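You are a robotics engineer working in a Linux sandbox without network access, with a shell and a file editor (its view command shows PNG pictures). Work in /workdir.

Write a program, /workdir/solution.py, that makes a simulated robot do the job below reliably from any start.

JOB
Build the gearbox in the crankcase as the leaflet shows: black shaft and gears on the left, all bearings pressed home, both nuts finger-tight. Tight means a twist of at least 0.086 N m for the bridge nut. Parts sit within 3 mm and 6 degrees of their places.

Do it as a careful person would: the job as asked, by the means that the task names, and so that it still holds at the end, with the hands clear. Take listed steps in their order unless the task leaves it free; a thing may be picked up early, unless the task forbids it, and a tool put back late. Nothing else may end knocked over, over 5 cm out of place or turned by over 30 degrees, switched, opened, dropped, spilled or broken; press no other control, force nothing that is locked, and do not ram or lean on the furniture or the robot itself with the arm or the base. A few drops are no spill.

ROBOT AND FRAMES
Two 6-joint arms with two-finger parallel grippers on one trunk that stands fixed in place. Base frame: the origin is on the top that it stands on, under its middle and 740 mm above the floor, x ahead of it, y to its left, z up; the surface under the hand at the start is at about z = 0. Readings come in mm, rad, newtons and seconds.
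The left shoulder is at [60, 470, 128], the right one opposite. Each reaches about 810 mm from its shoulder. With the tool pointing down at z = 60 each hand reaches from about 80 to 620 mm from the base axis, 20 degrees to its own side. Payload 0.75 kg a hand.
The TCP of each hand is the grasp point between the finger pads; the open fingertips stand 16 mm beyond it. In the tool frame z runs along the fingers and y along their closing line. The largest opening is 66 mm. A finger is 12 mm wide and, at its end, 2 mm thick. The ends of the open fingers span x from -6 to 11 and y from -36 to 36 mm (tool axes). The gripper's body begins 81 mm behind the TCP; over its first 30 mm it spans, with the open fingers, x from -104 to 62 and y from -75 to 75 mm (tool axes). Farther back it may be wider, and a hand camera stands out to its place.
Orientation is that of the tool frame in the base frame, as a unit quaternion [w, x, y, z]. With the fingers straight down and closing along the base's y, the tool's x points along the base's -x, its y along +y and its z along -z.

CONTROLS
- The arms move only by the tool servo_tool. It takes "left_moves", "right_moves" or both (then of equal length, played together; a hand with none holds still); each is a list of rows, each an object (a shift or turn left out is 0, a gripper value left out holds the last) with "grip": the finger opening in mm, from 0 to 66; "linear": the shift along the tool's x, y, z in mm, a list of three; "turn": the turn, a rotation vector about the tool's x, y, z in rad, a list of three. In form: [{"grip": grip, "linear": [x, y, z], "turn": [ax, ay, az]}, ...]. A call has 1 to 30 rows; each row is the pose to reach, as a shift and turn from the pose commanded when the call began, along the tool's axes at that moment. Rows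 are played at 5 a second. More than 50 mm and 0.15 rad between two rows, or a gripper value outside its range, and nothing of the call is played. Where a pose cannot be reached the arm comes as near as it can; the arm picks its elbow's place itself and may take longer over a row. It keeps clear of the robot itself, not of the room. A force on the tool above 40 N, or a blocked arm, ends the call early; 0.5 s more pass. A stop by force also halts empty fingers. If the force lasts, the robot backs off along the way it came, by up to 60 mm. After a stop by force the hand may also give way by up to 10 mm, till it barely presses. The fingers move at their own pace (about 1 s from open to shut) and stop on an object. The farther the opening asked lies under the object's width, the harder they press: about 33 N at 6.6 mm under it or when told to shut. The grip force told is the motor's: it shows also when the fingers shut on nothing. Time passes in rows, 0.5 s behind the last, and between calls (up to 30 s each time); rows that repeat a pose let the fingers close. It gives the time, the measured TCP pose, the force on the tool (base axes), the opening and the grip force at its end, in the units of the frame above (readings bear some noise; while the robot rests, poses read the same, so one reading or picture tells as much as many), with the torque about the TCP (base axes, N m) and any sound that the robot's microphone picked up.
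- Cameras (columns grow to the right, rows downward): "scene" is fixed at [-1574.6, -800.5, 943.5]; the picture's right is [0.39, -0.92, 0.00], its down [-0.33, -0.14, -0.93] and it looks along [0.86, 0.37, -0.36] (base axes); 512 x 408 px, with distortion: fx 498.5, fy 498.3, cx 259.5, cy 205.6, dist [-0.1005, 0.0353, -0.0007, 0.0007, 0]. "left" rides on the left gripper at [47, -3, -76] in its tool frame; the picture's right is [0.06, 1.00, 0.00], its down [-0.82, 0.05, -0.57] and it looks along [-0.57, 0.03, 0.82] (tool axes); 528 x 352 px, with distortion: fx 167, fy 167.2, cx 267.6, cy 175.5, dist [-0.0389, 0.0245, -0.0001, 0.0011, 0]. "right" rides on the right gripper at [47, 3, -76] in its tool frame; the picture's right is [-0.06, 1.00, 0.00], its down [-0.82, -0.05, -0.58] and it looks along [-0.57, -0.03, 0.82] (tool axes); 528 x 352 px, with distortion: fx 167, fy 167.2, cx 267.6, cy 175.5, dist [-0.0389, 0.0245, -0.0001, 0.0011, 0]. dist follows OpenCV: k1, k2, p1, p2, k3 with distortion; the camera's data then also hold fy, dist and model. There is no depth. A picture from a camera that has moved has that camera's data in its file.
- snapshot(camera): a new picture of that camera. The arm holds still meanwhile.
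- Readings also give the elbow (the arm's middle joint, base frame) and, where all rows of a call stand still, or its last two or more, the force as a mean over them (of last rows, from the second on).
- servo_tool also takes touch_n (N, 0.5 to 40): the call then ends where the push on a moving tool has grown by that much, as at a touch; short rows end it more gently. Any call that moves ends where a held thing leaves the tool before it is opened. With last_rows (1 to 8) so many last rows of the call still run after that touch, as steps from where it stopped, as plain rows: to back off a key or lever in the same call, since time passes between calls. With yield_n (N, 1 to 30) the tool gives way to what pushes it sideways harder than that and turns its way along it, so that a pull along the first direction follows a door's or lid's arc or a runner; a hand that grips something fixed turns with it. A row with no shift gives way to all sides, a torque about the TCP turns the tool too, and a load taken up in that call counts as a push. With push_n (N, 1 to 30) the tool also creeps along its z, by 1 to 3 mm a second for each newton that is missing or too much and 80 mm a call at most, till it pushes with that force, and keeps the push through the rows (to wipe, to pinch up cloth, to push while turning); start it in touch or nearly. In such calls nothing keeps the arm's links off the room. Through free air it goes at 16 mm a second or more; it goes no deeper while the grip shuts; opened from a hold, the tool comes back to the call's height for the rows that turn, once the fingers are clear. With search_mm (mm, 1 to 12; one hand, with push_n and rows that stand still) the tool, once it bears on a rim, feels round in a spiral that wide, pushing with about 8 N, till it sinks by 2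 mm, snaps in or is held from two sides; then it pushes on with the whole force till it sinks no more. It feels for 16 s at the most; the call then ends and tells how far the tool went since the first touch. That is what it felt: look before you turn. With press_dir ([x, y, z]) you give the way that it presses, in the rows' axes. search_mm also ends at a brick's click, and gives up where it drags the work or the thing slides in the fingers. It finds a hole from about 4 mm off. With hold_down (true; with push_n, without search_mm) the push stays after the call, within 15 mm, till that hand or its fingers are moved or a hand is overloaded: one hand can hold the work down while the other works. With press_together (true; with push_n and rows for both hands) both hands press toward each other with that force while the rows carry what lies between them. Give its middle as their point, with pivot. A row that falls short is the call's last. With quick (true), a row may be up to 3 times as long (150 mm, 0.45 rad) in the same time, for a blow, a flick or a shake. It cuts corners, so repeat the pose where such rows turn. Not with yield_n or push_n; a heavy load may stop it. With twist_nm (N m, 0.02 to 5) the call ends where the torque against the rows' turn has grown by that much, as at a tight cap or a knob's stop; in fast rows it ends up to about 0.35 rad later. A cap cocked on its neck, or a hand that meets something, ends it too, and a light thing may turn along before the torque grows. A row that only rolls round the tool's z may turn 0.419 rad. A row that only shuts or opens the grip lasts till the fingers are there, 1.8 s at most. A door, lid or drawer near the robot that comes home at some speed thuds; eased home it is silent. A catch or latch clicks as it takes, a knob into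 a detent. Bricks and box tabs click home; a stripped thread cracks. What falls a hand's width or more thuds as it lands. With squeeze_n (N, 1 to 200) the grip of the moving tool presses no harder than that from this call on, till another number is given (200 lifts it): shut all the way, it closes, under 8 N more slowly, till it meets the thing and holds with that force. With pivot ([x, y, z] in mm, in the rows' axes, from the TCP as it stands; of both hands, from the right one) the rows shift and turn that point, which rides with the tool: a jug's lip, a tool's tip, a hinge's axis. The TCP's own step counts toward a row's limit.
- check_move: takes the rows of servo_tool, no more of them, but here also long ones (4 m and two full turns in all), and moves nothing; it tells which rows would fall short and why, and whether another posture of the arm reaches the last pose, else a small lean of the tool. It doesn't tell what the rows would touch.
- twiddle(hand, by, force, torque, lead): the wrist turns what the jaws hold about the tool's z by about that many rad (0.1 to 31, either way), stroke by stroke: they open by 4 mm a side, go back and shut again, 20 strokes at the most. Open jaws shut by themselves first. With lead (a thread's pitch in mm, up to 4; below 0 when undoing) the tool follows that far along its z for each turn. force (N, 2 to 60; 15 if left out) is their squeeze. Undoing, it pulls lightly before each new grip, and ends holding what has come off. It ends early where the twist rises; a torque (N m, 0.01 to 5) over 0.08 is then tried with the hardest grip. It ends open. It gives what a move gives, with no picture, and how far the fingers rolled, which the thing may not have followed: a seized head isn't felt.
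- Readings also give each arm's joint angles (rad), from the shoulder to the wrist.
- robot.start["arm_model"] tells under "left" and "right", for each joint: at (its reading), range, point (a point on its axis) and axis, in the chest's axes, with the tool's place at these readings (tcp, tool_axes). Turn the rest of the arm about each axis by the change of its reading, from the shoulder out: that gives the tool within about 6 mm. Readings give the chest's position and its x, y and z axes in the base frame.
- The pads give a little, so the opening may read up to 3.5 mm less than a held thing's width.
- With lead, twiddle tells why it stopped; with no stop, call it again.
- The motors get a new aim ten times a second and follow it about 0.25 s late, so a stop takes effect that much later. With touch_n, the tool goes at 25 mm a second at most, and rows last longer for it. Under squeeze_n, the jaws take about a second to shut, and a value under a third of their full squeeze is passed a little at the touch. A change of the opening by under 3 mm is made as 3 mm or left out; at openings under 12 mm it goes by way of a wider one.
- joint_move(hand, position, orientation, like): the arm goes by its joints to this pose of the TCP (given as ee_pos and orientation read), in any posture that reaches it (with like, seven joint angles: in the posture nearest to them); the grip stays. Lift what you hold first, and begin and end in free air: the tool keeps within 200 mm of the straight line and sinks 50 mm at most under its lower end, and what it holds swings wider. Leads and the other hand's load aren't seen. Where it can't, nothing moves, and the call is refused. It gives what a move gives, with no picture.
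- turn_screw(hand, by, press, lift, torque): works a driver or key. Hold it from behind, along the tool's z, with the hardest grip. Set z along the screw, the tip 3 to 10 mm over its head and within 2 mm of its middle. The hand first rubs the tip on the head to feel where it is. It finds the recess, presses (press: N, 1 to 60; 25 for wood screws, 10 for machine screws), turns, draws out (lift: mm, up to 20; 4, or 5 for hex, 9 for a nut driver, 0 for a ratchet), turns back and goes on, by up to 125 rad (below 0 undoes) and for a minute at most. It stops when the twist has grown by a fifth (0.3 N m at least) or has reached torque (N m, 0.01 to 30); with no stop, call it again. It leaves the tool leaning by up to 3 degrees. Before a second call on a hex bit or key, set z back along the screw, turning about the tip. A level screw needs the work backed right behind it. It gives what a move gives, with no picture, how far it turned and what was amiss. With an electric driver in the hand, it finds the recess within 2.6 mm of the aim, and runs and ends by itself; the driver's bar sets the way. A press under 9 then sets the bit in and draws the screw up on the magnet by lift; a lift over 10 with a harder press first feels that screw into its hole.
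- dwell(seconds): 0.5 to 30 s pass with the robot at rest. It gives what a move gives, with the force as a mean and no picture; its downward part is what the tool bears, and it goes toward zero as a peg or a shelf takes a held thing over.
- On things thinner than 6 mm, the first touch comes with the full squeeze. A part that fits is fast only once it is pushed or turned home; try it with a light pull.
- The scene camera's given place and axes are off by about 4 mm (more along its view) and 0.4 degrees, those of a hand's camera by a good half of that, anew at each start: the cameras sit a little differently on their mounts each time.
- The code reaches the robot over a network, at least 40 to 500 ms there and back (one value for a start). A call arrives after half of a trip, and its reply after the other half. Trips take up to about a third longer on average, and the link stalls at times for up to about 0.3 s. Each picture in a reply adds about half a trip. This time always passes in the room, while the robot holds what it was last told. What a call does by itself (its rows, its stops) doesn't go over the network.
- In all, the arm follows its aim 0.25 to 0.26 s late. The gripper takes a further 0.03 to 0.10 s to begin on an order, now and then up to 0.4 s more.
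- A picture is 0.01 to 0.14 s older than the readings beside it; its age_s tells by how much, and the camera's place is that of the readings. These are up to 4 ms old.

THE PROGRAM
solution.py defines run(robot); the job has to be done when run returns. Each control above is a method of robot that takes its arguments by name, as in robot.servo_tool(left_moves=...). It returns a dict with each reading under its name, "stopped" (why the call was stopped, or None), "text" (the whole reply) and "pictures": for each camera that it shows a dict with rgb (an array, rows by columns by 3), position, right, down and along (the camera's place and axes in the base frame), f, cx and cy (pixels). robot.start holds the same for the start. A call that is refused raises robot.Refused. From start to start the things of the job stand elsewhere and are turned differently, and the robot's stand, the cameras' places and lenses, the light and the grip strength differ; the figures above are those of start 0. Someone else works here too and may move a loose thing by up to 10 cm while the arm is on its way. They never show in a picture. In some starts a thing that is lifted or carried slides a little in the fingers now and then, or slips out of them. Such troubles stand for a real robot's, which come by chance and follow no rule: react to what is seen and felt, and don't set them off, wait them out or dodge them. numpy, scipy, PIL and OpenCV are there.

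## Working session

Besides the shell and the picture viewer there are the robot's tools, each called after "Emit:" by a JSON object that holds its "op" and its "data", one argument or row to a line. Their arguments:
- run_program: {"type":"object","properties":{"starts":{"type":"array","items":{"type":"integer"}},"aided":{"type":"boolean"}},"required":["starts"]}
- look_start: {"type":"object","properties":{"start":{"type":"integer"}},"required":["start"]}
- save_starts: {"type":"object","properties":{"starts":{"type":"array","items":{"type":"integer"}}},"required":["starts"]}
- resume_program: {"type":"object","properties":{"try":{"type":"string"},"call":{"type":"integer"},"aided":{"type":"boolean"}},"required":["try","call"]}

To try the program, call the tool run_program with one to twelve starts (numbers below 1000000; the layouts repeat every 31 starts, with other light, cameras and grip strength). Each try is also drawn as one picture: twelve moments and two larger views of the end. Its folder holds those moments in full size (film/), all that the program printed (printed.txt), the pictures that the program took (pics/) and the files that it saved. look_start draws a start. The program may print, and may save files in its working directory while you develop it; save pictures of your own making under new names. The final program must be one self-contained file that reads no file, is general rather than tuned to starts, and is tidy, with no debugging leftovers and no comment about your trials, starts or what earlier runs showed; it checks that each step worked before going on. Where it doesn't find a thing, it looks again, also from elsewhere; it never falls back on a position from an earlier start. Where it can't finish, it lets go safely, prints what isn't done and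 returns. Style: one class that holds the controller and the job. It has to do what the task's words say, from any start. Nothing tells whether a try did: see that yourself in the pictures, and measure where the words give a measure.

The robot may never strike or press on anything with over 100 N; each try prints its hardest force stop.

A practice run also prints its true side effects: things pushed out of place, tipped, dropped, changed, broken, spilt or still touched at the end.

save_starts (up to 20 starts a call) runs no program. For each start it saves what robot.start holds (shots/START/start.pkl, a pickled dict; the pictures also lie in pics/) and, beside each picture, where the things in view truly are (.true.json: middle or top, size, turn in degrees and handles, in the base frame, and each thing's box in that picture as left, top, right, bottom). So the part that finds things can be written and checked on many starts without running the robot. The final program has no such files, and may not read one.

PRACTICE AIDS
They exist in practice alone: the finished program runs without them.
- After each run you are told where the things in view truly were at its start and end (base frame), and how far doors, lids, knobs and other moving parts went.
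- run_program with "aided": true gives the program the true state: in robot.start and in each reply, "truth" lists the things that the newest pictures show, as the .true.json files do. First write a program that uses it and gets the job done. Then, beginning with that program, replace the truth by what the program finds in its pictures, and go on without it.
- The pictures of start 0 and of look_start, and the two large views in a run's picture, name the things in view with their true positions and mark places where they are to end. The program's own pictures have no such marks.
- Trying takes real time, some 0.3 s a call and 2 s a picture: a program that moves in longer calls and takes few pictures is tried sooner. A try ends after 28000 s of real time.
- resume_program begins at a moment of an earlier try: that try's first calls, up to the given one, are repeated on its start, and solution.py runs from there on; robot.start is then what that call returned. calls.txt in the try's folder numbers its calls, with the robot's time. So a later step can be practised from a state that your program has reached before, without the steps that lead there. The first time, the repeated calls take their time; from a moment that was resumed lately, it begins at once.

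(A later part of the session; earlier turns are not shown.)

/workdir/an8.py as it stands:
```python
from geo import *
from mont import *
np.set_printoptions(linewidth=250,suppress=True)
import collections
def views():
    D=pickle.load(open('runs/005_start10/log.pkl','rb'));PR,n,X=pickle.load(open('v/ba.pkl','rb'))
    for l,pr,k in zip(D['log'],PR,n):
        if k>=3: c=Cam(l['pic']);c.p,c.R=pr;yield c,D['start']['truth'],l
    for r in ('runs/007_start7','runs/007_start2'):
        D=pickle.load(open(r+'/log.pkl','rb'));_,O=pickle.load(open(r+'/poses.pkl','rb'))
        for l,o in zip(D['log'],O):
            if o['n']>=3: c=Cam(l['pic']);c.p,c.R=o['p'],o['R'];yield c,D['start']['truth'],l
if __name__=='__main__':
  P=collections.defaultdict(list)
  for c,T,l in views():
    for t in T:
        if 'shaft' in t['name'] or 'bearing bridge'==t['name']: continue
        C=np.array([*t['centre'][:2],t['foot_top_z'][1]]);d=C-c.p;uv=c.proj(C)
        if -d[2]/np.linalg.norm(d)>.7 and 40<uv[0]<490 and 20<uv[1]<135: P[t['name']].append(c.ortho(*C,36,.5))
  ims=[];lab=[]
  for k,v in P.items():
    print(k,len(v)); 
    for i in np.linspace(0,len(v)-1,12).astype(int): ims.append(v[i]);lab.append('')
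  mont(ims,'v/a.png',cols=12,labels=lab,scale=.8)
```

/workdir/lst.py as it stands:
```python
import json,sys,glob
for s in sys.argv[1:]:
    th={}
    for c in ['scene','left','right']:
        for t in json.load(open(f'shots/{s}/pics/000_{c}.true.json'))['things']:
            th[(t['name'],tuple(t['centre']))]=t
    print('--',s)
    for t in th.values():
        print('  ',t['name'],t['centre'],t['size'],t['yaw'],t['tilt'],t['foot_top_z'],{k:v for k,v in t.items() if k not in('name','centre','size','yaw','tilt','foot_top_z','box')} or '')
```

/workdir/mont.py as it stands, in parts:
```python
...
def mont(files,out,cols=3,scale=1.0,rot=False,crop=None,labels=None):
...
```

```bash
cd /workdir; ls; cat src/10_head.py src/20_geometry.py
```

```text
__pycache__
an1.py
an10.py
an2.py
an3.py
an4.py
an5.py
an6.py
an7.py
an8.py
an9.py
ba0.py
ba1.py
ba2.py
ba3.py
dev0.py
geo.py
lst.py
mont.py
pics
runs
shots
solution.py
src
start0
t_det.py
v
"""Builds the gearbox of the leaflet with two soft arms and their hand cameras.

The arms first calibrate themselves on the crankcase's bolt holes and on the parts that lie on the
bench. Each part is then found, picked up, measured in the fingers, brought to its place and checked.
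Lengths are in mm; a pose is a 4 x 4 matrix in the base frame.
"""
from types import SimpleNamespace as Record

import cv2
import numpy as np
from scipy import ndimage
from scipy.spatial.transform import Rotation

X, Y, Z = np.eye(3)
DOWN = np.diag([-1.0, 1.0, -1.0])

# The robot.
JOINTS = [0, 1, 3, 4, 5, 6]
DEAD_BAND = np.array([4.0, 14.0, 12.0, 4.0, 5.0, 4.0]) / 1000
CALIBRATION_SPREAD = np.array([6, 6, 4, .008, .008] + [.05] * 6 + [2.5] * 3 + [.005] * 3)
TIP = 16.0
OPEN = 66.0

# The crankcase in its own frame: the origin is on the bench, midway between the two seats.
BOLT_HOLES = np.array([[-57.44, 82.94], [-59.05, -10.28], [-45.32, -98.83], [45.74, -98.47], [64.94, -12.23],
                       [148.95, -2.72], [134.92, 80.09], [81.12, 96.39], [26.31, 103.8]])
RIM_Z = 45.4
SEAT_Y, SEAT_Z = 20.58, 38.5
STUD_Y, STUD_Z, PILLAR_Z = 82.3, 124.0, 101.0

# Colours against the bench: log brightness, log red over green, log blue over green.
HOLE, SHADE = (-.7, .03, .03), (-.1, 0, 0)
STEEL, WHITE, BLACK = (.3, .12, .13), (.6, .12, .13), (-.7, .1, .1)
RED, YELLOW, BLUE, BRASS = (-.1, .8, .1), (.25, .3, -.62), (0, -.22, .52), (-.1, .25, -.48)
GOLD, GOLD_TEETH = (.05, .3, -.45), (-.1, .13, -.2)
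STEEL_TEETH, BLACK_TEETH = (-.12, .07, .06), (-.55, .05, .05)
COLOUR_WEIGHT = np.float32([1, 2, 2])
REDNESS, YELLOWNESS, BLUENESS = (1, -1, 0), (.5, .5, -1), (-1, 0, 1)
LIGHT, DARK = (.33, .33, .33), (-.33, -.33, -.33)


def round_part(radius, height, bands, ring=None, count=1):
    """bands: the top face's colours out to each radius; ring: colour axis and radii of its clearest band."""
    return Record(radius=radius, height=height, bands=bands, ring=ring, count=count)


def gear(radius, body, paint, axis, inner, outer):
    teeth = BLACK_TEETH if body == BLACK else STEEL_TEETH
    return round_part(radius, 12, [(8.6, HOLE), (inner, body), (outer, paint), (radius, teeth)],
                      (axis, inner, outer))


PARTS = {
    "large bearing": round_part(16, 10, [(5.8, HOLE), (9.5, STEEL), (13.1, BLACK), (16, STEEL)],
                                (DARK, 9.5, 13.07), 2),
    "small bearing": round_part(14, 8, [(5.8, HOLE), (8.2, STEEL), (12.2, RED), (14, STEEL)],
                                (REDNESS, 8.09, 12.35), 2),
    "spacer": round_part(12, 8, [(8.3, (-.5, .03, 0)), (12.3, BRASS)], (YELLOWNESS, 7.94, 12.41), 2),
    "white gear": round_part(30.5, 12, [(8.6, HOLE), (21.6, STEEL), (26.2, WHITE), (30.5, STEEL_TEETH)],
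                             (LIGHT, 8.6, 26.18)),
    "red silver gear": gear(27, STEEL, RED, REDNESS, 18.11, 22.68),
    "red black gear": gear(17.3, BLACK, RED, REDNESS, 10.25, 13.43),
    "yellow silver gear": gear(24.5, STEEL, YELLOW, YELLOWNESS, 15.56, 19.78),
    "yellow black gear": gear(20, BLACK, YELLOW, YELLOWNESS, 10.89, 15.75),
    "blue silver gear": gear(21.7, STEEL, BLUE, BLUENESS, 13.08, 17.04),
    "blue black gear": gear(22.5, BLACK, BLUE, BLUENESS, 13.32, 18.45),
    "sprocket": round_part(29.5, 8, [(4.5, HOLE), (23, GOLD), (29.5, GOLD_TEETH)]),
    "nut": round_part(8.5, 5, [(8.5, (-.9, .1, .13))], count=2),
}


def unit(vector):
    return vector / np.linalg.norm(vector, axis=-1, keepdims=True)


def turn(vector):
    return cv2.Rodrigues(np.asarray(vector, float))[0]


def turn_vector(matrix):
    return Rotation.from_matrix(matrix).as_rotvec()


def pose(position=(0, 0, 0), axes=np.eye(3)):
    result = np.eye(4)
    result[:3, :3], result[:3, 3] = axes, position
    return result


def square(axes):
    u, _, vt = np.linalg.svd(np.array(axes, float).T)
    return u @ vt


def invert(frame):
    return pose(-frame[:3, 3] @ frame[:3, :3], frame[:3, :3].T)


def carry(frame, points):
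    return np.asarray(points, float) @ frame[:3, :3].T + frame[:3, 3]


def shifted(frame, shift):
    return pose(frame[:3, 3] + shift, frame[:3, :3])


def nudged(frame, twist):
    """The frame, shifted by twist[:3] and turned about its own origin by twist[3:] (base axes)."""
    return pose(frame[:3, 3] + twist[:3], turn(twist[3:]) @ frame[:3, :3])


def difference(goal, frame):
    return np.r_[goal[:3, 3] - frame[:3, 3], turn_vector(goal[:3, :3] @ frame[:3, :3].T)]


def tool_pose(position, yaw, lean=0.0):
    """Fingers down, the camera looking along yaw; a positive lean points the fingers that way, too."""
    return pose(position, turn(Z * yaw) @ turn(-Y * lean) @ DOWN)


def wrap(angle, period=2 * np.pi):
    return (angle + period / 2) % period - period / 2


def circle(count):
    angles = np.arange(count) * 2 * np.pi / count
    return np.c_[np.cos(angles), np.sin(angles), np.zeros(count)]


def chain(arm, angles):
    """The tool's pose at these joint angles, and each joint's axis and a point on it."""
    rotation, shift, axes, points = np.eye(3), np.zeros(3), [], []
    for axis, point, angle in zip(arm.axes, arm.points, angles - arm.zero):
        axes.append(rotation @ axis)
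        points.append(rotation @ point + shift)
        rotation = rotation @ turn(axis * angle)
        shift = points[-1] - rotation @ point
    return pose(shift, rotation) @ arm.tool, np.array(axes), np.array(points)


def twists(axes, points, at):
    return np.c_[np.cross(axes, at - points), axes].T


def solve_chain(arm, goal, angles):
    """The joint angles near the given ones that reach the goal, or None."""
    angles = np.array(angles, float)
    for _ in range(25):
        tool, axes, points = chain(arm, angles)
        error = difference(goal, tool)
        if np.abs(error[:3]).max() < .005 and np.abs(error[3:]).max() < 2e-5:
            return angles
        step = np.linalg.lstsq(twists(axes, points, tool[:3, 3]), error, rcond=None)[0]
        angles += step / max(1, np.abs(step).max() / .5)
    return None


def mounting(arm):
    """Where the arm's foot truly stands, against where it is said to."""
    tilt = turn(np.r_[arm.calibration[3:5], 0])
    return pose(arm.calibration[:3] + arm.shoulder - tilt @ arm.shoulder, tilt)


def true_tool(arm, angles):
    return mounting(arm) @ chain(arm, angles + arm.calibration[5:11])[0]


def true_mount(arm):
    return arm.mount @ pose(arm.calibration[11:14], turn(arm.calibration[14:]))


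def true_camera(arm, angles):
    """The hand camera's pose, and how it moves with each figure of the calibration."""
    foot = mounting(arm)
    tool, axes, points = chain(arm, angles + arm.calibration[5:11])
    camera = foot @ tool @ true_mount(arm)
    slopes = np.zeros((6, len(arm.calibration)))
    slopes[:3, :3] = np.eye(3)
    slopes[:, 3:5] = twists(np.eye(3)[:2], carry(foot, arm.shoulder), camera[:3, 3])
    slopes[:, 5:11] = twists(axes @ foot[:3, :3].T, carry(foot, points), camera[:3, 3])
    slopes[:3, 11:14] = slopes[3:, 14:] = camera[:3, :3]
    return camera, slopes
```

```bash
cd /workdir; cat src/30_vision.py; cat t_det.py; cat dev0.py
```

```text
def distort(lens, points):
    k1, k2, p1, p2, k3 = lens.distortion
    x, y = points[..., 0], points[..., 1]
    r = x * x + y * y
    gain = 1 + r * (k1 + r * (k2 + r * k3))
    return np.stack([x * gain + 2 * p1 * x * y + p2 * (r + 2 * x * x),
                     y * gain + p1 * (r + 2 * y * y) + 2 * p2 * x * y], -1)


def project(view, points):
    local = carry(invert(view.camera), points)
    flat = np.clip(local[..., :2] / np.maximum(local[..., 2:], 1e-3), -2.5, 2.5)
    return distort(view.lens, flat) * view.lens.focal + view.lens.centre


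def sample(view, image, points, outside=0.0):
    pixels = project(view, points).astype(np.float32)
    return cv2.remap(image, pixels[..., 0], pixels[..., 1], cv2.INTER_CUBIC, borderValue=(outside,) * 3)


def in_sight(view, points):
    """Whether these points fall in the picture and clear of the fingers."""
    pixels = np.rint(project(view, points)).astype(int)
    rows, columns = view.clear.shape
    return view.clear[pixels[..., 1].clip(0, rows - 1), pixels[..., 0].clip(0, columns - 1)]


def rays_to(view, points):
    return unit(carry(invert(view.camera), points))


def on_plane(camera, rays, frame):
    """Where the camera's rays meet the frame's xy plane, in that frame."""
    local = invert(frame) @ camera
    rays = rays @ local[:3, :3].T
    return local[:3, 3] - rays * (local[2, 3] / rays[..., 2:])


def grid(centre, half, step):
    steps = np.arange(-round(half / step), round(half / step) + 1) * step
    return np.asarray(centre, float) + np.stack(np.meshgrid(steps, steps, [0.0], indexing="ij"), -1)[:, :, 0]


def radii(half, step):
    return np.linalg.norm(grid((0, 0, 0), half, step), axis=2)


def correlate(image, kernel):
    return cv2.filter2D(image, -1, kernel.astype(np.float32), borderType=cv2.BORDER_CONSTANT)


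def peaks(score, points, floor, apart):
    """The score's local maxima over the floor, best first, as (score, point) to a fraction of a cell."""
    found = []
    is_peak = (score == ndimage.maximum_filter(score, apart)) & (score > floor)
    for i, j in np.argwhere(is_peak[1:-1, 1:-1]) + 1:
        point = points[i, j].copy()
        for di, dj in ((1, 0), (0, 1)):
            before, here, after = score[i - di, j - dj], score[i, j], score[i + di, j + dj]
            point += (points[i + di, j + dj] - points[i, j]) * (after - before) / (4 * here - 2 * before - 2 * after + 1e-6)
        found.append((float(score[i, j]), point))
    return sorted(found, key=lambda entry: -entry[0])


def channel(view, axis):
    return view.rgb @ np.float32(axis)


def log_colours(rgb):
    logs = np.log(rgb + 20)
    return np.dstack([logs.mean(2), logs[..., 0] - logs[..., 1], logs[..., 2] - logs[..., 1]])


def against_bench(rgb):
    """The picture's colours less those of the green bench around each pixel."""
    colours = log_colours(rgb)
    smooth = cv2.GaussianBlur(colours, (0, 0), 1.5)
    green = (smooth[..., 1] < -.08) & (smooth[..., 2] < -.04) & (smooth[..., 2] > -.45) & (smooth[..., 0] > 4.1)
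    typical = np.median(colours[green], 0) if green.sum() > 300 else np.float32([4.9, -.14, -.15])
    bench = (np.abs(smooth - typical) < (.5, .06, .06)).all(2).astype(np.float32)[..., None]
    weight = cv2.GaussianBlur(bench, (0, 0), 20)[..., None]
    return colours - (cv2.GaussianBlur(colours * bench, (0, 0), 20) + .02 * typical) / (weight + .02)


def likeness(colours, pattern, window):
    """At each cell: the cosine between the colours under the window and the pattern, and their ratio."""
    colours, pattern = colours * COLOUR_WEIGHT, pattern * COLOUR_WEIGHT * window[..., None]
    common = sum(correlate(np.ascontiguousarray(colours[..., k]), pattern[..., k]) for k in range(3))
    power = np.maximum(correlate((colours ** 2).sum(2), window), 1e-3)
    own = (pattern ** 2).sum()
    return common / np.sqrt(power * own), common / own


def round_parts_in(view, centre, half, kinds=PARTS, step=1.25):
    """The round parts that lie flat within a square, as (kind, score, middle of the top face)."""
    points = grid(np.add(centre, 9 * Z), half + 36, step)
    colours = sample(view, view.colours, points)
    usable = in_sight(view, points) & (unit(points - view.camera[:3, 3])[..., 2] < -.6)
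    found = []
    for name in kinds:
        kind = PARTS[name]
        distance = radii(kind.radius + 5, step)
        pattern = np.full(distance.shape + (3,), SHADE, np.float32)
        for radius, colour in kind.bands[::-1]:
            pattern[distance < radius] = colour
        window = distance < kind.radius + (5 if name == "nut" else 2)
        score, strength = likeness(colours, cv2.GaussianBlur(pattern, (0, 0), 1.1 / step), window)
        whole = correlate(usable.astype(np.float32), window / window.sum()) > .9
        for value, point in peaks(score * whole * (strength > .5), points, .76, 9):
            top = pose(np.add(centre, Z * kind.height))
            found.append((name, value, carry(top, on_plane(view.camera, rays_to(view, point), top))))
    kept = []
    for name, value, point in sorted(found, key=lambda entry: -entry[1] - .002 * PARTS[entry[0]].radius):
        if all(np.linalg.norm(point - other) > .8 * (PARTS[name].radius + PARTS[rival].radius)
               for rival, _, other in kept):
            kept.append((name, value, point))
    return kept


def edges(view, image, points, normals, span):
    """For each point: how far along its normal the image rises most steeply, and how steeply."""
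    steps = np.arange(-span, span + .1, .25)
    values = sample(view, image, points[:, None] + normals[:, None] * steps[:, None])
    slopes = ndimage.gaussian_filter1d(values, 1.3, axis=1, order=1, mode="nearest") * 4
    rows, best = np.arange(len(points)), slopes[:, 1:-1].argmax(1) + 1
    before, here, after = slopes[rows, best - 1], slopes[rows, best], slopes[rows, best + 1]
    offsets = steps[best] + .25 * (after - before) / np.maximum(4 * here - 2 * before - 2 * after, 1e-6)
    sound = (here >= before) & (here >= after) & in_sight(view, points)
    return np.where(sound, offsets, 0), np.where(sound, here, 0)


def ring_rays(view, ring, frame, span=1.75, count=32):
    """Rays to the middle line of a coloured ring that lies about in the frame's xy plane."""
    axis, inner, outer = ring
    image, spokes = channel(view, axis), circle(count) @ frame[:3, :3].T
    inside, rise = edges(view, image, frame[:3, 3] + spokes * inner, spokes, span)
    outside, fall = edges(view, image, frame[:3, 3] + spokes * outer, -spokes, span)
    contrast = np.minimum(rise, fall)
    good = (contrast > max(3, .35 * np.percentile(contrast, 80))) & (np.abs(inside + outside) < 1.5)
    middle = (inner + inside + outer - outside) / 2
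    return rays_to(view, frame[:3, 3] + spokes * middle[:, None])[good]


def robust(errors, scale):
    return 1 / np.sqrt(1 + (errors / scale) ** 2)


def plane_slopes(camera, points, normals, up=Z):
    """How points seen on a plane move along their normals when the camera shifts and turns."""
    sight = points - camera[:3, 3]
    along = normals - up * ((normals * sight).sum(1) / (sight @ up))[:, None]
    return np.c_[along, np.cross(sight, along)]


def fit_ring(view, ring, frame, spread, spans=(2.5, 1.5, 1.5)):
    """The pose of a ring near the frame, or None; spread is the doubt in the frame (its own axes)."""
    radius, start, change = (ring[1] + ring[2]) / 2, frame, np.zeros(5)
    for span in spans:
        rays = ring_rays(view, ring, frame, span)
        if len(rays) < 12:
            return None
        for _ in range(4):
            seen = on_plane(view.camera, rays, frame)
            errors = np.linalg.norm(seen, axis=1) - radius
            local = invert(frame) @ view.camera
            along = plane_slopes(local, seen, unit(seen))[:, :3]
            weights = robust(errors, .4) / .2
            slopes = np.r_[np.c_[along, np.cross(seen, along)[:, :2]] * weights[:, None], np.diag(1 / np.array(spread))]
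            change += np.linalg.lstsq(slopes, np.r_[errors * weights, -change / spread], rcond=None)[0]
            frame = start @ pose(change[:3], turn(np.r_[change[3:], 0]))
    return frame if (np.abs(errors) < .45).sum() >= 12 else None


def dark_dots(view, centre, half, floor=.78):
    """Bolt holes: dark dots on a light ground, on the level of the centre."""
    points, distance = grid(centre, half + 7, .6), radii(6, .6)
    grey = sample(view, channel(view, LIGHT), points)
    window = distance < 6
    dot = cv2.GaussianBlur((distance > 2.6).astype(np.float32), (0, 0), 1.2)
    dot = (dot - dot[window].mean()) * window
    mean = correlate(grey, window / window.sum())
    spread = np.sqrt(np.maximum(correlate(grey * grey, window) - mean ** 2 * window.sum(), 1))
    common = correlate(grey, dot)
    score = common / spread / np.linalg.norm(dot) * (common / (dot ** 2).sum() > .3 * mean + 10)
    inside = (np.abs(points - centre).max(2) < half + .7) & in_sight(view, points)
    return [point for _, point in peaks(score * inside, points, floor, 13)]


def refine_camera(view, rays, points, spread):
    """The camera's pose that puts the rays on the points, within spread of its present one; the misses."""
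    change, level = np.zeros(6), pose(Z * points[0, 2])
    for _ in range(8):
        camera = nudged(view.camera, change)
        seen = carry(level, on_plane(camera, rays, level))
        misses = np.linalg.norm(seen - points, axis=1)
        weights = np.tile(robust(misses, max(.4, 2 * np.median(misses))) / .2, 2)
        slopes = np.vstack([plane_slopes(camera, seen, np.tile(axis, (len(seen), 1))) for axis in (X, Y)])
        errors = (points - seen)[:, :2].T.ravel()
        change += np.linalg.lstsq(np.r_[slopes * weights[:, None], np.diag(1 / np.array(spread))],
                                  np.r_[errors * weights, -change / spread], rcond=None)[0]
    return nudged(view.camera, change), misses


def match_bolt_holes(view, centre, half):
    """Finds the crankcase's pattern of holes unaided: its rough frame and {hole number: ray}, or None."""
    dots = np.array(dark_dots(view, np.r_[centre[:2], RIM_Z], half)[:40]).reshape(-1, 3)
    seen, model = dots[:, :2] @ (1, 1j), BOLT_HOLES @ (1, 1j)
    guesses = []
    for a, b in zip(*np.triu_indices(len(model), 1)):
        scales = (seen[None] - seen[:, None]) / (model[b] - model[a])
        for i, j in np.argwhere((np.abs(np.log(np.abs(scales) + 1e-9)) < .25) & (np.abs(np.angle(scales)) < .8)):
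            gaps = np.abs((model - model[a])[:, None] * scales[i, j] + seen[i] - seen)
            guesses.append((np.exp(-(gaps.min(1) / 9) ** 2).sum(), gaps))
    for _, gaps in sorted(guesses, key=lambda guess: -guess[0])[:8]:
        holes = np.flatnonzero(gaps.min(1) < 14)
        if len(holes) < 5:
            continue
        matches = gaps.argmin(1)[holes]
        scale, origin = np.polyfit(model[holes], seen[matches], 1)
        case = pose((origin.real, origin.imag, 0), turn(Z * np.angle(scale)))
        rays = rays_to(view, dots[matches])
        _, misses = refine_camera(view, rays, bolt_holes(case)[holes], [40] * 3 + [.15] * 3)
        if (misses < .8).sum() >= 5:
            return case, {hole: ray for hole, ray, miss in zip(holes, rays, misses) if miss < .8}
    return None


def bolt_holes(case):
    return carry(case, np.c_[BOLT_HOLES, np.full(len(BOLT_HOLES), RIM_Z)])


def track_bolt_holes(view, case, reach):
    """{hole number: ray} for the holes that show within reach of where they should."""
    rays = {}
    for number, hole in enumerate(bolt_holes(case)):
        sight = hole - view.camera[:3, 3]
        if unit(sight)[2] < -.5 and np.linalg.norm(sight) < 380 and in_sight(view, hole):
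            dots = dark_dots(view, hole, reach)
            if dots:
                rays[number] = rays_to(view, dots[0])
    return rays


import an8,time,collections,json
exec(''.join(open(f'src/{n}.py').read() for n in ('10_head','20_geometry','30_vision')))
NM={'brass spacer':'spacer','front sprocket':'sprocket','bridge nut':'nut','white ringed silver gear':'white gear'}
nm=lambda n:NM.get(n,n.replace(' ringed',''))
def mk(c):
    v=Record(camera=pose(c.p,c.R),lens=Record(focal=c.f,centre=c.c,distortion=c.d),rgb=c.rgb.astype(np.float32)); v.colours=against_bench(v.rgb)
    m=np.ones(c.rgb.shape[:2],np.uint8); cv2.fillPoly(m,[np.array([(0,175),(140,170),(215,135),(225,160),(160,352),(0,352)]),np.array([(528,175),(400,170),(312,130),(305,160),(380,352),(528,352)])],0); m[[0,-1]]=0;m[:,[0,-1]]=0; v.clear=m>0
    return v
if __name__=='__main__':
  S=collections.defaultdict(list);F=collections.defaultdict(list);t0=time.time();n=0;E=[]
  for c,T,l in list(an8.views())[::2]:
    v=mk(c);n+=1
    R=round_parts_in(v,np.r_[c.p[:2],0],min(300,c.p[2]*1.2));used=set()
    for t in T:
        k=nm(t['name'])
        if k not in PARTS: continue
        C=np.r_[t['centre'][:2],PARTS[k].height]
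        m=[i for i,r in enumerate(R) if r[0]==k and np.linalg.norm(r[2]-C)<6];used|=set(m)
        if m or (in_sight(v,C+circle(8)*PARTS[k].radius*1.3).all() and unit(C-c.p)[2]<-.7): S[k].append(R[m[0]][1] if m else 0)
        if m and PARTS[k].ring:
            f=fit_ring(v,PARTS[k].ring,pose(R[m[0]][2]),[3,3,.1,.002,.002]); E.append(9 if f is None else np.linalg.norm(f[:3,3]-C))
    for i,r in enumerate(R):
        if i not in used: F[r[0]].append((round(r[1],2),*r[2][:2].round().astype(int).tolist()))
  print((time.time()-t0)/n,np.percentile(E,[50,90,95,99]))
  for k in PARTS: print(k,len(S[k]),'miss',sum(s==0 for s in S[k]),np.percentile([s for s in S[k] if s] or [0],[0,10,50]).round(2),'false',len(F[k]),sorted(F[k])[::-1][:7])
import numpy as np, time, os, pickle
from scipy.spatial.transform import Rotation as Rot
def Rq(q): return Rot.from_quat([q[1],q[2],q[3],q[0]]).as_matrix()
DOWN=np.diag([-1.,1,-1])
def rz(a): return Rot.from_euler('z',a,degrees=True).as_matrix()
def ry(a): return Rot.from_euler('y',a,degrees=True).as_matrix()
def rx(a): return Rot.from_euler('x',a,degrees=True).as_matrix()
class C:
    def __init__(s,robot): s.r=robot; s.last=robot.start; s.log=[]; s.f=open('log.txt','w')
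    def p(s,*a): print(*a,file=s.f,flush=True)
    def pose(s,h): return np.array(s.last[h+'_ee_pos']),Rq(s.last[h+'_orientation'])
    def go(s,h,p,R,grip=None,hold=2,**kw):
        p0,R0=s.pose(h); d=R0.T@(np.array(p)-p0); w=Rot.from_matrix(R0.T@R).as_rotvec()
        n=int(max(np.linalg.norm(d)/30,np.linalg.norm(w)/0.13))+1
        rows=[dict(linear=(d*k/n).tolist(),turn=(w*k/n).tolist()) for k in list(range(1,n+1))+[n]*hold][:30]
        if grip is not None:
            for r in rows: r['grip']=grip
        s.last=s.r.servo_tool(**{h+'_moves':rows},**kw)
        p1,R1=s.pose(h)
        s.p('go',h,np.round(p),'err',np.round(p1-p,1),np.round(np.degrees(Rot.from_matrix(R1@R.T).as_rotvec()),1),s.last['stopped'],'F',s.last[h+'_wrist_force'])
    def snap(s,c,tag=''):
        r=s.r.snapshot(camera=c)
        s.log.append(dict(tag=tag,hand=c,pic=dict(r['pictures'][c]),read={k:v for k,v in s.last.items() if k not in('pictures','text')},truth=r.get('truth')))
    def save(s): pickle.dump(dict(start={k:v for k,v in s.r.start.items() if k!='pictures'},log=s.log),open('log.pkl','wb'))
```

```bash
cd /workdir; ls v | tr '\n' ' '; echo; ls runs; cat an8.py; cat geo.py; cat mont.py; python3 lst.py 10
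```

```text
a.png b.png ba.pkl holes.pkl o1.txt o2.txt obs.pkl s10.png s7.png scenes0.png scenes1.png 
002_start1
003_start10
004_start10
005_start10
006_start10
007_start2
007_start7
from geo import *
from mont import *
np.set_printoptions(linewidth=250,suppress=True)
import collections
def views():
    D=pickle.load(open('runs/005_start10/log.pkl','rb'));PR,n,X=pickle.load(open('v/ba.pkl','rb'))
    for l,pr,k in zip(D['log'],PR,n):
        if k>=3: c=Cam(l['pic']);c.p,c.R=pr;yield c,D['start']['truth'],l
    for r in ('runs/007_start7','runs/007_start2'):
        D=pickle.load(open(r+'/log.pkl','rb'));_,O=pickle.load(open(r+'/poses.pkl','rb'))
        for l,o in zip(D['log'],O):
            if o['n']>=3: c=Cam(l['pic']);c.p,c.R=o['p'],o['R'];yield c,D['start']['truth'],l
if __name__=='__main__':
  P=collections.defaultdict(list)
  for c,T,l in views():
    for t in T:
        if 'shaft' in t['name'] or 'bearing bridge'==t['name']: continue
        C=np.array([*t['centre'][:2],t['foot_top_z'][1]]);d=C-c.p;uv=c.proj(C)
        if -d[2]/np.linalg.norm(d)>.7 and 40<uv[0]<490 and 20<uv[1]<135: P[t['name']].append(c.ortho(*C,36,.5))
  ims=[];lab=[]
  for k,v in P.items():
    print(k,len(v)); 
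    for i in np.linspace(0,len(v)-1,12).astype(int): ims.append(v[i]);lab.append('')
  mont(ims,'v/a.png',cols=12,labels=lab,scale=.8)
import numpy as np, cv2, pickle
from scipy.spatial.transform import Rotation as Rot
from scipy.optimize import least_squares
from scipy import ndimage as ndi
def Rq(q): return Rot.from_quat([q[1],q[2],q[3],q[0]]).as_matrix()
def rv(w): return Rot.from_rotvec(w).as_matrix()
def lg(R): return Rot.from_matrix(R).as_rotvec()
def orth(R):
    u,_,vt=np.linalg.svd(R); return u@vt
class Cam:
    def __init__(s,pic):
        s.rgb=np.asarray(pic['rgb']); s.p=np.array(pic['position'],float)
        s.R=orth(np.array([pic['right'],pic['down'],pic['along']],float).T)
        s.f=np.array([pic['f'],pic.get('fy',pic['f'])]); s.c=np.array([pic['cx'],pic['cy']]); s.d=np.array(pic['dist'],float)
    def dist(s,n):
        k1,k2,p1,p2,k3=s.d; x,y=n[...,0],n[...,1]; r=x*x+y*y; g=1+r*(k1+r*(k2+r*k3))
        return np.stack([x*g+2*p1*x*y+p2*(r+2*x*x),y*g+p1*(r+2*y*y)+2*p2*x*y],-1)
    def proj(s,X,p=None,R=None):
        q=(np.asarray(X,float)-(s.p if p is None else p))@(s.R if R is None else R)
        z=np.maximum(q[...,2:],1e-3); n=np.clip(q[...,:2]/z,-4,4)
        return s.dist(n)*s.f+s.c
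    def ray(s,uv):
        t=(np.asarray(uv,float)-s.c)/s.f; n=t.copy()
        for _ in range(25): n=n+0.7*(t-s.dist(n))
        return np.concatenate([n,np.ones(n.shape[:-1]+(1,))],-1)
    def plane(s,uv,z):
        d=s.ray(uv)@s.R.T; return s.p+d*((z-s.p[2])/d[...,2:])
    def ortho(s,cx,cy,z,half,res,img=None):
        g=np.arange(-half,half+res/2,res); X,Y=np.meshgrid(cx-g,cy-g,indexing='ij')
        uv=s.proj(np.stack([X,Y,np.full_like(X,z)],-1)).astype(np.float32)
        return cv2.remap(s.rgb if img is None else img,uv[...,0],uv[...,1],cv2.INTER_CUBIC)
def fk(m,q):
    R=np.eye(3);t=np.zeros(3);ax=[];pt=[]
    for j in range(7):
        a=np.array(m['axis'][j]);p=np.array(m['point'][j])
        if not a.any(): ax.append(a);pt.append(p);continue
        a=a/np.linalg.norm(a); ax.append(R@a);pt.append(R@p+t)
        Q=rv(a*(q[j]-m['at'][j])); t=t+R@(p-Q@p); R=R@Q
    o=np.array([0,0,128.])
    return R@np.array(m['tcp'])+t+o,R@orth(np.array(m['tool_axes']).T),np.array(ax),np.array(pt)+o
def gn(res,x,it=6,eps=1e-5):
    x=np.array(x,float)
    for _ in range(it):
        r=res(x); J=np.stack([(res(x+eps*e)-r)/eps for e in np.eye(len(x))],1)
        x=x-np.linalg.lstsq(J,r,rcond=None)[0]
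    class S: pass
    s=S(); s.x=x; s.fun=res(x); s.J=J; return s
_g=np.arange(-12,13)*0.5; _r=np.hypot(*np.meshgrid(_g,_g))
def hole_at(c,X,search=5):
    o=c.ortho(X[0],X[1],X[2],6+search,0.5).astype(np.float32).mean(2)
    t=cv2.GaussianBlur((_r>2.6).astype(np.float32),(0,0),1.3); m=(_r<6).astype(np.float32)
    s=np.nan_to_num(cv2.matchTemplate(o,t,cv2.TM_CCOEFF_NORMED,mask=m),nan=0,posinf=0,neginf=0)
    i,j=np.unravel_index(s.argmax(),s.shape)
    if s[i,j]<0.8 or not(0<i<s.shape[0]-1 and 0<j<s.shape[1]-1): return
    di=(s[i+1,j]-s[i-1,j])/2/(2*s[i,j]-s[i+1,j]-s[i-1,j]); dj=(s[i,j+1]-s[i,j-1])/2/(2*s[i,j]-s[i,j+1]-s[i,j-1])
    return c.proj([X[0]+search-(i+di)*.5,X[1]+search-(j+dj)*.5,X[2]])
JJ=[0,1,3,4,5,6]
def jac(m,q):
    p,R,ax,pt=fk(m,q); return np.array([np.r_[np.cross(ax[j],p-pt[j]),ax[j]] for j in JJ]).T
def ik(m,q,P,Q):
    q=np.array(q,float)
    for _ in range(8):
        p,R,_,_=fk(m,q); q[JJ]+=np.linalg.solve(jac(m,q),np.r_[P-p,lg(Q@R.T)])
    return q
def circle_edges(c,img,C,r,sign,span=1.5,n=48,U=np.eye(3)[:2]):
    a=np.arange(n)*2*np.pi/n; d=np.c_[np.cos(a),np.sin(a)]@U; rr=r+np.linspace(-span,span,int(span*8)+1)
    uv=c.proj(np.asarray(C)+d[:,None]*rr[None,:,None]).astype(np.float32)
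    v=cv2.remap(img,uv[...,0],uv[...,1],cv2.INTER_CUBIC); g=sign*ndi.gaussian_filter1d(v,1.2,axis=1,order=1,mode='nearest')*4
    k=g[:,1:-1].argmax(1)+1; i=np.arange(n); den=2*g[i,k]-g[i,k-1]-g[i,k+1]
    ok=(g[i,k]>=g[i,k-1])&(g[i,k]>=g[i,k+1])&(den>1e-6)&(uv[...,0].min(1)>2)&(uv[...,1].min(1)>2)&(uv[...,0].max(1)<525)&(uv[...,1].max(1)<349)
    re=rr[k]+.25*(g[i,k+1]-g[i,k-1])/2/np.maximum(den,1e-6)
    return c.proj(np.asarray(C)+d*re[:,None])[ok],g[i,k][ok],d[ok]
import sys
from PIL import Image, ImageDraw
def mont(files,out,cols=3,scale=1.0,rot=False,crop=None,labels=None):
    ims=[Image.open(f).convert('RGB') if isinstance(f,str) else Image.fromarray(f) for f in files]
    if crop: ims=[i.crop(crop) for i in ims]
    if rot: ims=[i.rotate(180) for i in ims]
    ims=[i.resize((int(i.width*scale),int(i.height*scale)),Image.LANCZOS) for i in ims]
    w=max(i.width for i in ims);h=max(i.height for i in ims)
    W=Image.new('RGB',(w*min(cols,len(ims)),h*((len(ims)+cols-1)//cols)))
    d=ImageDraw.Draw(W)
    for k,i in enumerate(ims):
        W.paste(i,((k%cols)*w,(k//cols)*h))
        t=labels[k] if labels else (files[k].split('/')[-1][:-4] if isinstance(files[k],str) else str(k))
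        d.text(((k%cols)*w+2,(k//cols)*h+2),t,fill=(255,0,255))
    W.save(out)
-- 10
   main shaft [354.0, 311.0, 42.0] [28.0, 27.0, 83.0] 119.0 0 [0.0, 84.0] 
   output shaft [412.0, 221.0, 56.0] [21.0, 21.0, 97.0] -92.0 0 [7.0, 104.0] 
   white ringed silver gear [219.0, -167.0, 6.0] [61.0, 61.0, 12.0] -88.0 0 [0.0, 12.0] 
   red ringed black gear [204.0, 312.0, 6.0] [35.0, 34.0, 12.0] 91.0 0 [0.0, 12.0] 
   red ringed silver gear [401.0, -78.0, 6.0] [54.0, 54.0, 12.0] -102.0 0 [0.0, 12.0] 
   yellow ringed black gear [131.0, 308.0, 6.0] [40.0, 40.0, 12.0] 60.0 0 [0.0, 12.0] 
   yellow ringed silver gear [86.0, -167.0, 6.0] [49.0, 49.0, 12.0] -108.0 0 [0.0, 12.0] 
   blue ringed black gear [135.0, 206.0, 6.0] [45.0, 45.0, 12.0] -47.0 0 [0.0, 12.0] 
   blue ringed silver gear [147.0, -255.0, 6.0] [43.0, 44.0, 12.0] -17.0 0 [0.0, 12.0] 
   brass spacer [420.0, 367.0, 4.0] [24.0, 24.0, 8.0] 89.0 0 [0.0, 8.0] 
   brass spacer [208.0, 503.0, 4.0] [24.0, 24.0, 8.0] 165.0 0 [0.0, 8.0] 
   bearing bridge [541.0, -202.0, 5.0] [186.0, 41.0, 10.0] 165.0 0 [0.0, 10.0] 
   front sprocket [368.0, -415.0, 6.0] [59.0, 59.0, 12.0] -142.0 0 [0.0, 12.0] 
   large bearing [345.0, 212.0, 5.0] [32.0, 32.0, 10.0] -71.0 0 [0.0, 10.0] 
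   large bearing [256.0, 221.0, 5.0] [32.0, 32.0, 10.0] 83.0 0 [0.0, 10.0] 
   small bearing [292.0, 371.0, 4.0] [28.0, 28.0, 8.0] -73.0 0 [0.0, 8.0] 
```

View /workdir/start0/pics/000_scene.png

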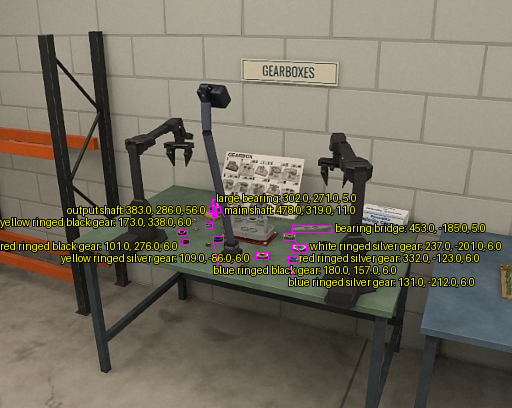

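```bash
cd /workdir; ls runs/00*/pics | head -120 | tr '\n' ' '; python3 -c "
import pickle
D=pickle.load(open('runs/005_start10/log.pkl','rb'))
print([(i,l['tag'],l['hand'][0]) for i,l in enumerate(D['log'])])
D=pickle.load(open('runs/004_start10/log.pkl','rb'))
print([(i,l['tag'],l['hand'][0]) for i,l in enumerate(D['log'])])
"; cat runs/005_start10/printed.txt | tail -5; ls runs/005_start10
```

```text
runs/002_start1/pics: 000_left.json 000_left.png 000_right.json 000_right.png 000_scene.json 000_scene.png  runs/003_start10/pics: 000_left.json 000_left.png 000_right.json 000_right.png 000_scene.json 000_scene.png 005_left.json 005_left.png 007_left.json 007_left.png 009_left.json 009_left.png 012_left.json 012_left.png 014_left.json 014_left.png 016_left.json 016_left.png 020_left.json 020_left.png 022_left.json 022_left.png  runs/004_start10/pics: 000_left.json 000_left.png 000_right.json 000_right.png 000_scene.json 000_scene.png 005_left.json 005_left.png 008_left.json 008_left.png 012_left.json 012_left.png 015_left.json 015_left.png 019_left.json 019_left.png 022_left.json 022_left.png 026_left.json 026_left.png 029_left.json 029_left.png 033_left.json 033_left.png 036_left.json 036_left.png 040_left.json 040_left.png 043_left.json 043_left.png  runs/005_start10/pics: 000_left.json 000_left.png 000_right.json 000_right.png 000_scene.json 000_scene.png 003_left.json 003_left.png 007_left.json 007_left.png 012_left.json 012_left.png 016_left.json 016_left.png 021_left.json 021_left.png 025_left.json 025_left.png 030_left.json 030_left.png 034_left.json 034_left.png 038_left.json 038_left.png 041_left.json 041_left.png 045_left.json 045_left.png 049_left.json 049_left.png 052_left.json 052_left.png 056_left.json 056_left.png 060_left.json 060_left.png 063_left.json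 063_left.png 067_left.json 067_left.png 071_left.json 071_left.png 075_left.json 075_left.png 078_left.json 078_left.png 082_left.json 082_left.png 086_left.json 086_left.png 089_left.json 089_left.png 093_left.json 093_left.png 096_left.json [(0, 'main shaft', 'l'), (1, 'main shaft', 'l'), (2, 'main shaft', 'l'), (3, 'main shaft', 'l'), (4, 'output shaft', 'l'), (5, 'output shaft', 'l'), (6, 'output shaft', 'l'), (7, 'output shaft', 'l'), (8, 'red ringed black gear hi', 'l'), (9, 'red ringed black gear', 'l'), (10, 'yellow ringed black gear hi', 'l'), (11, 'yellow ringed black gear', 'l'), (12, 'blue ringed black gear hi', 'l'), (13, 'blue ringed black gear', 'l'), (14, 'brass spacer hi', 'l'), (15, 'brass spacer', 'l'), (16, 'brass spacer hi', 'l'), (17, 'brass spacer', 'l'), (18, 'large bearing hi', 'l'), (19, 'large bearing', 'l'), (20, 'large bearing hi', 'l'), (21, 'large bearing', 'l'), (22, 'small bearing hi', 'l'), (23, 'small bearing', 'l'), (24, 'small bearing2 hi', 'l'), (25, 'small bearing2', 'l'), (26, 'case', 'l'), (27, 'case', 'l'), (28, 'case', 'l'), (29, 'case', 'l'), (30, 'case', 'l'), (31, 'case', 'l'), (32, 'case', 'l'), (33, 'case', 'l'), (34, 'case', 'l'), (35, 'case', 'l'), (36, 'case', 'l'), (37, 'case', 'l'), (38, 'case', 'l'), (39, 'case', 'l'), (40, 'case', 'l'), (41, 'case', 'l'), (42, 'white ringed silver gear hi', 'r'), (43, 'white ringed silver gear', 'r'), (44, 'red ringed silver gear hi', 'r'), (45, 'red ringed silver gear', 'r'), (46, 'yellow ringed silver gear hi', 'r'), (47, 'yellow ringed silver gear', 'r'), (48, 'blue ringed silver gear hi', 'r'), (49, 'blue ringed silver gear', 'r'), (50, 'bearing bridge hi', 'r'), (51, 'bearing bridge', 'r'), (52, 'front sprocket hi', 'r'), (53, 'front sprocket', 'r'), (54, 'nut hi', 'r'), (55, 'nut',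 'r'), (56, 'case', 'r'), (57, 'case', 'r'), (58, 'case', 'r'), (59, 'case', 'r'), (60, 'case', 'r'), (61, 'case', 'r'), (62, 'case', 'r'), (63, 'case', 'r'), (64, 'case', 'r'), (65, 'case', 'r'), (66, 'case', 'r'), (67, 'case', 'r'), (68, 'case', 'r'), (69, 'case', 'r'), (70, 'case', 'r'), (71, 'case', 'r')]
calls.txt
film
film.png
log.pkl
log.txt
pics
printed.txt
solution.pyTraceback (most recent call last):
  File "<string>", line 6, in <module>
    print([(i,l['tag'],l['hand'][0]) for i,l in enumerate(D['log'])])
                                                          ~^^^^^^^
TypeError: list indices must be integers or slices, not str
```

```bash
cd /workdir; python3 -c "
import pickle
from mont import *
D=pickle.load(open('runs/005_start10/log.pkl','rb'))
L=D['log']
mont([L[i]['pic']['rgb'] for i in (0,2,4,6,26,33,50,53,55)],'v/a.png',cols=3,scale=1.0,rot=True)
"
```

```text
(no output)
```

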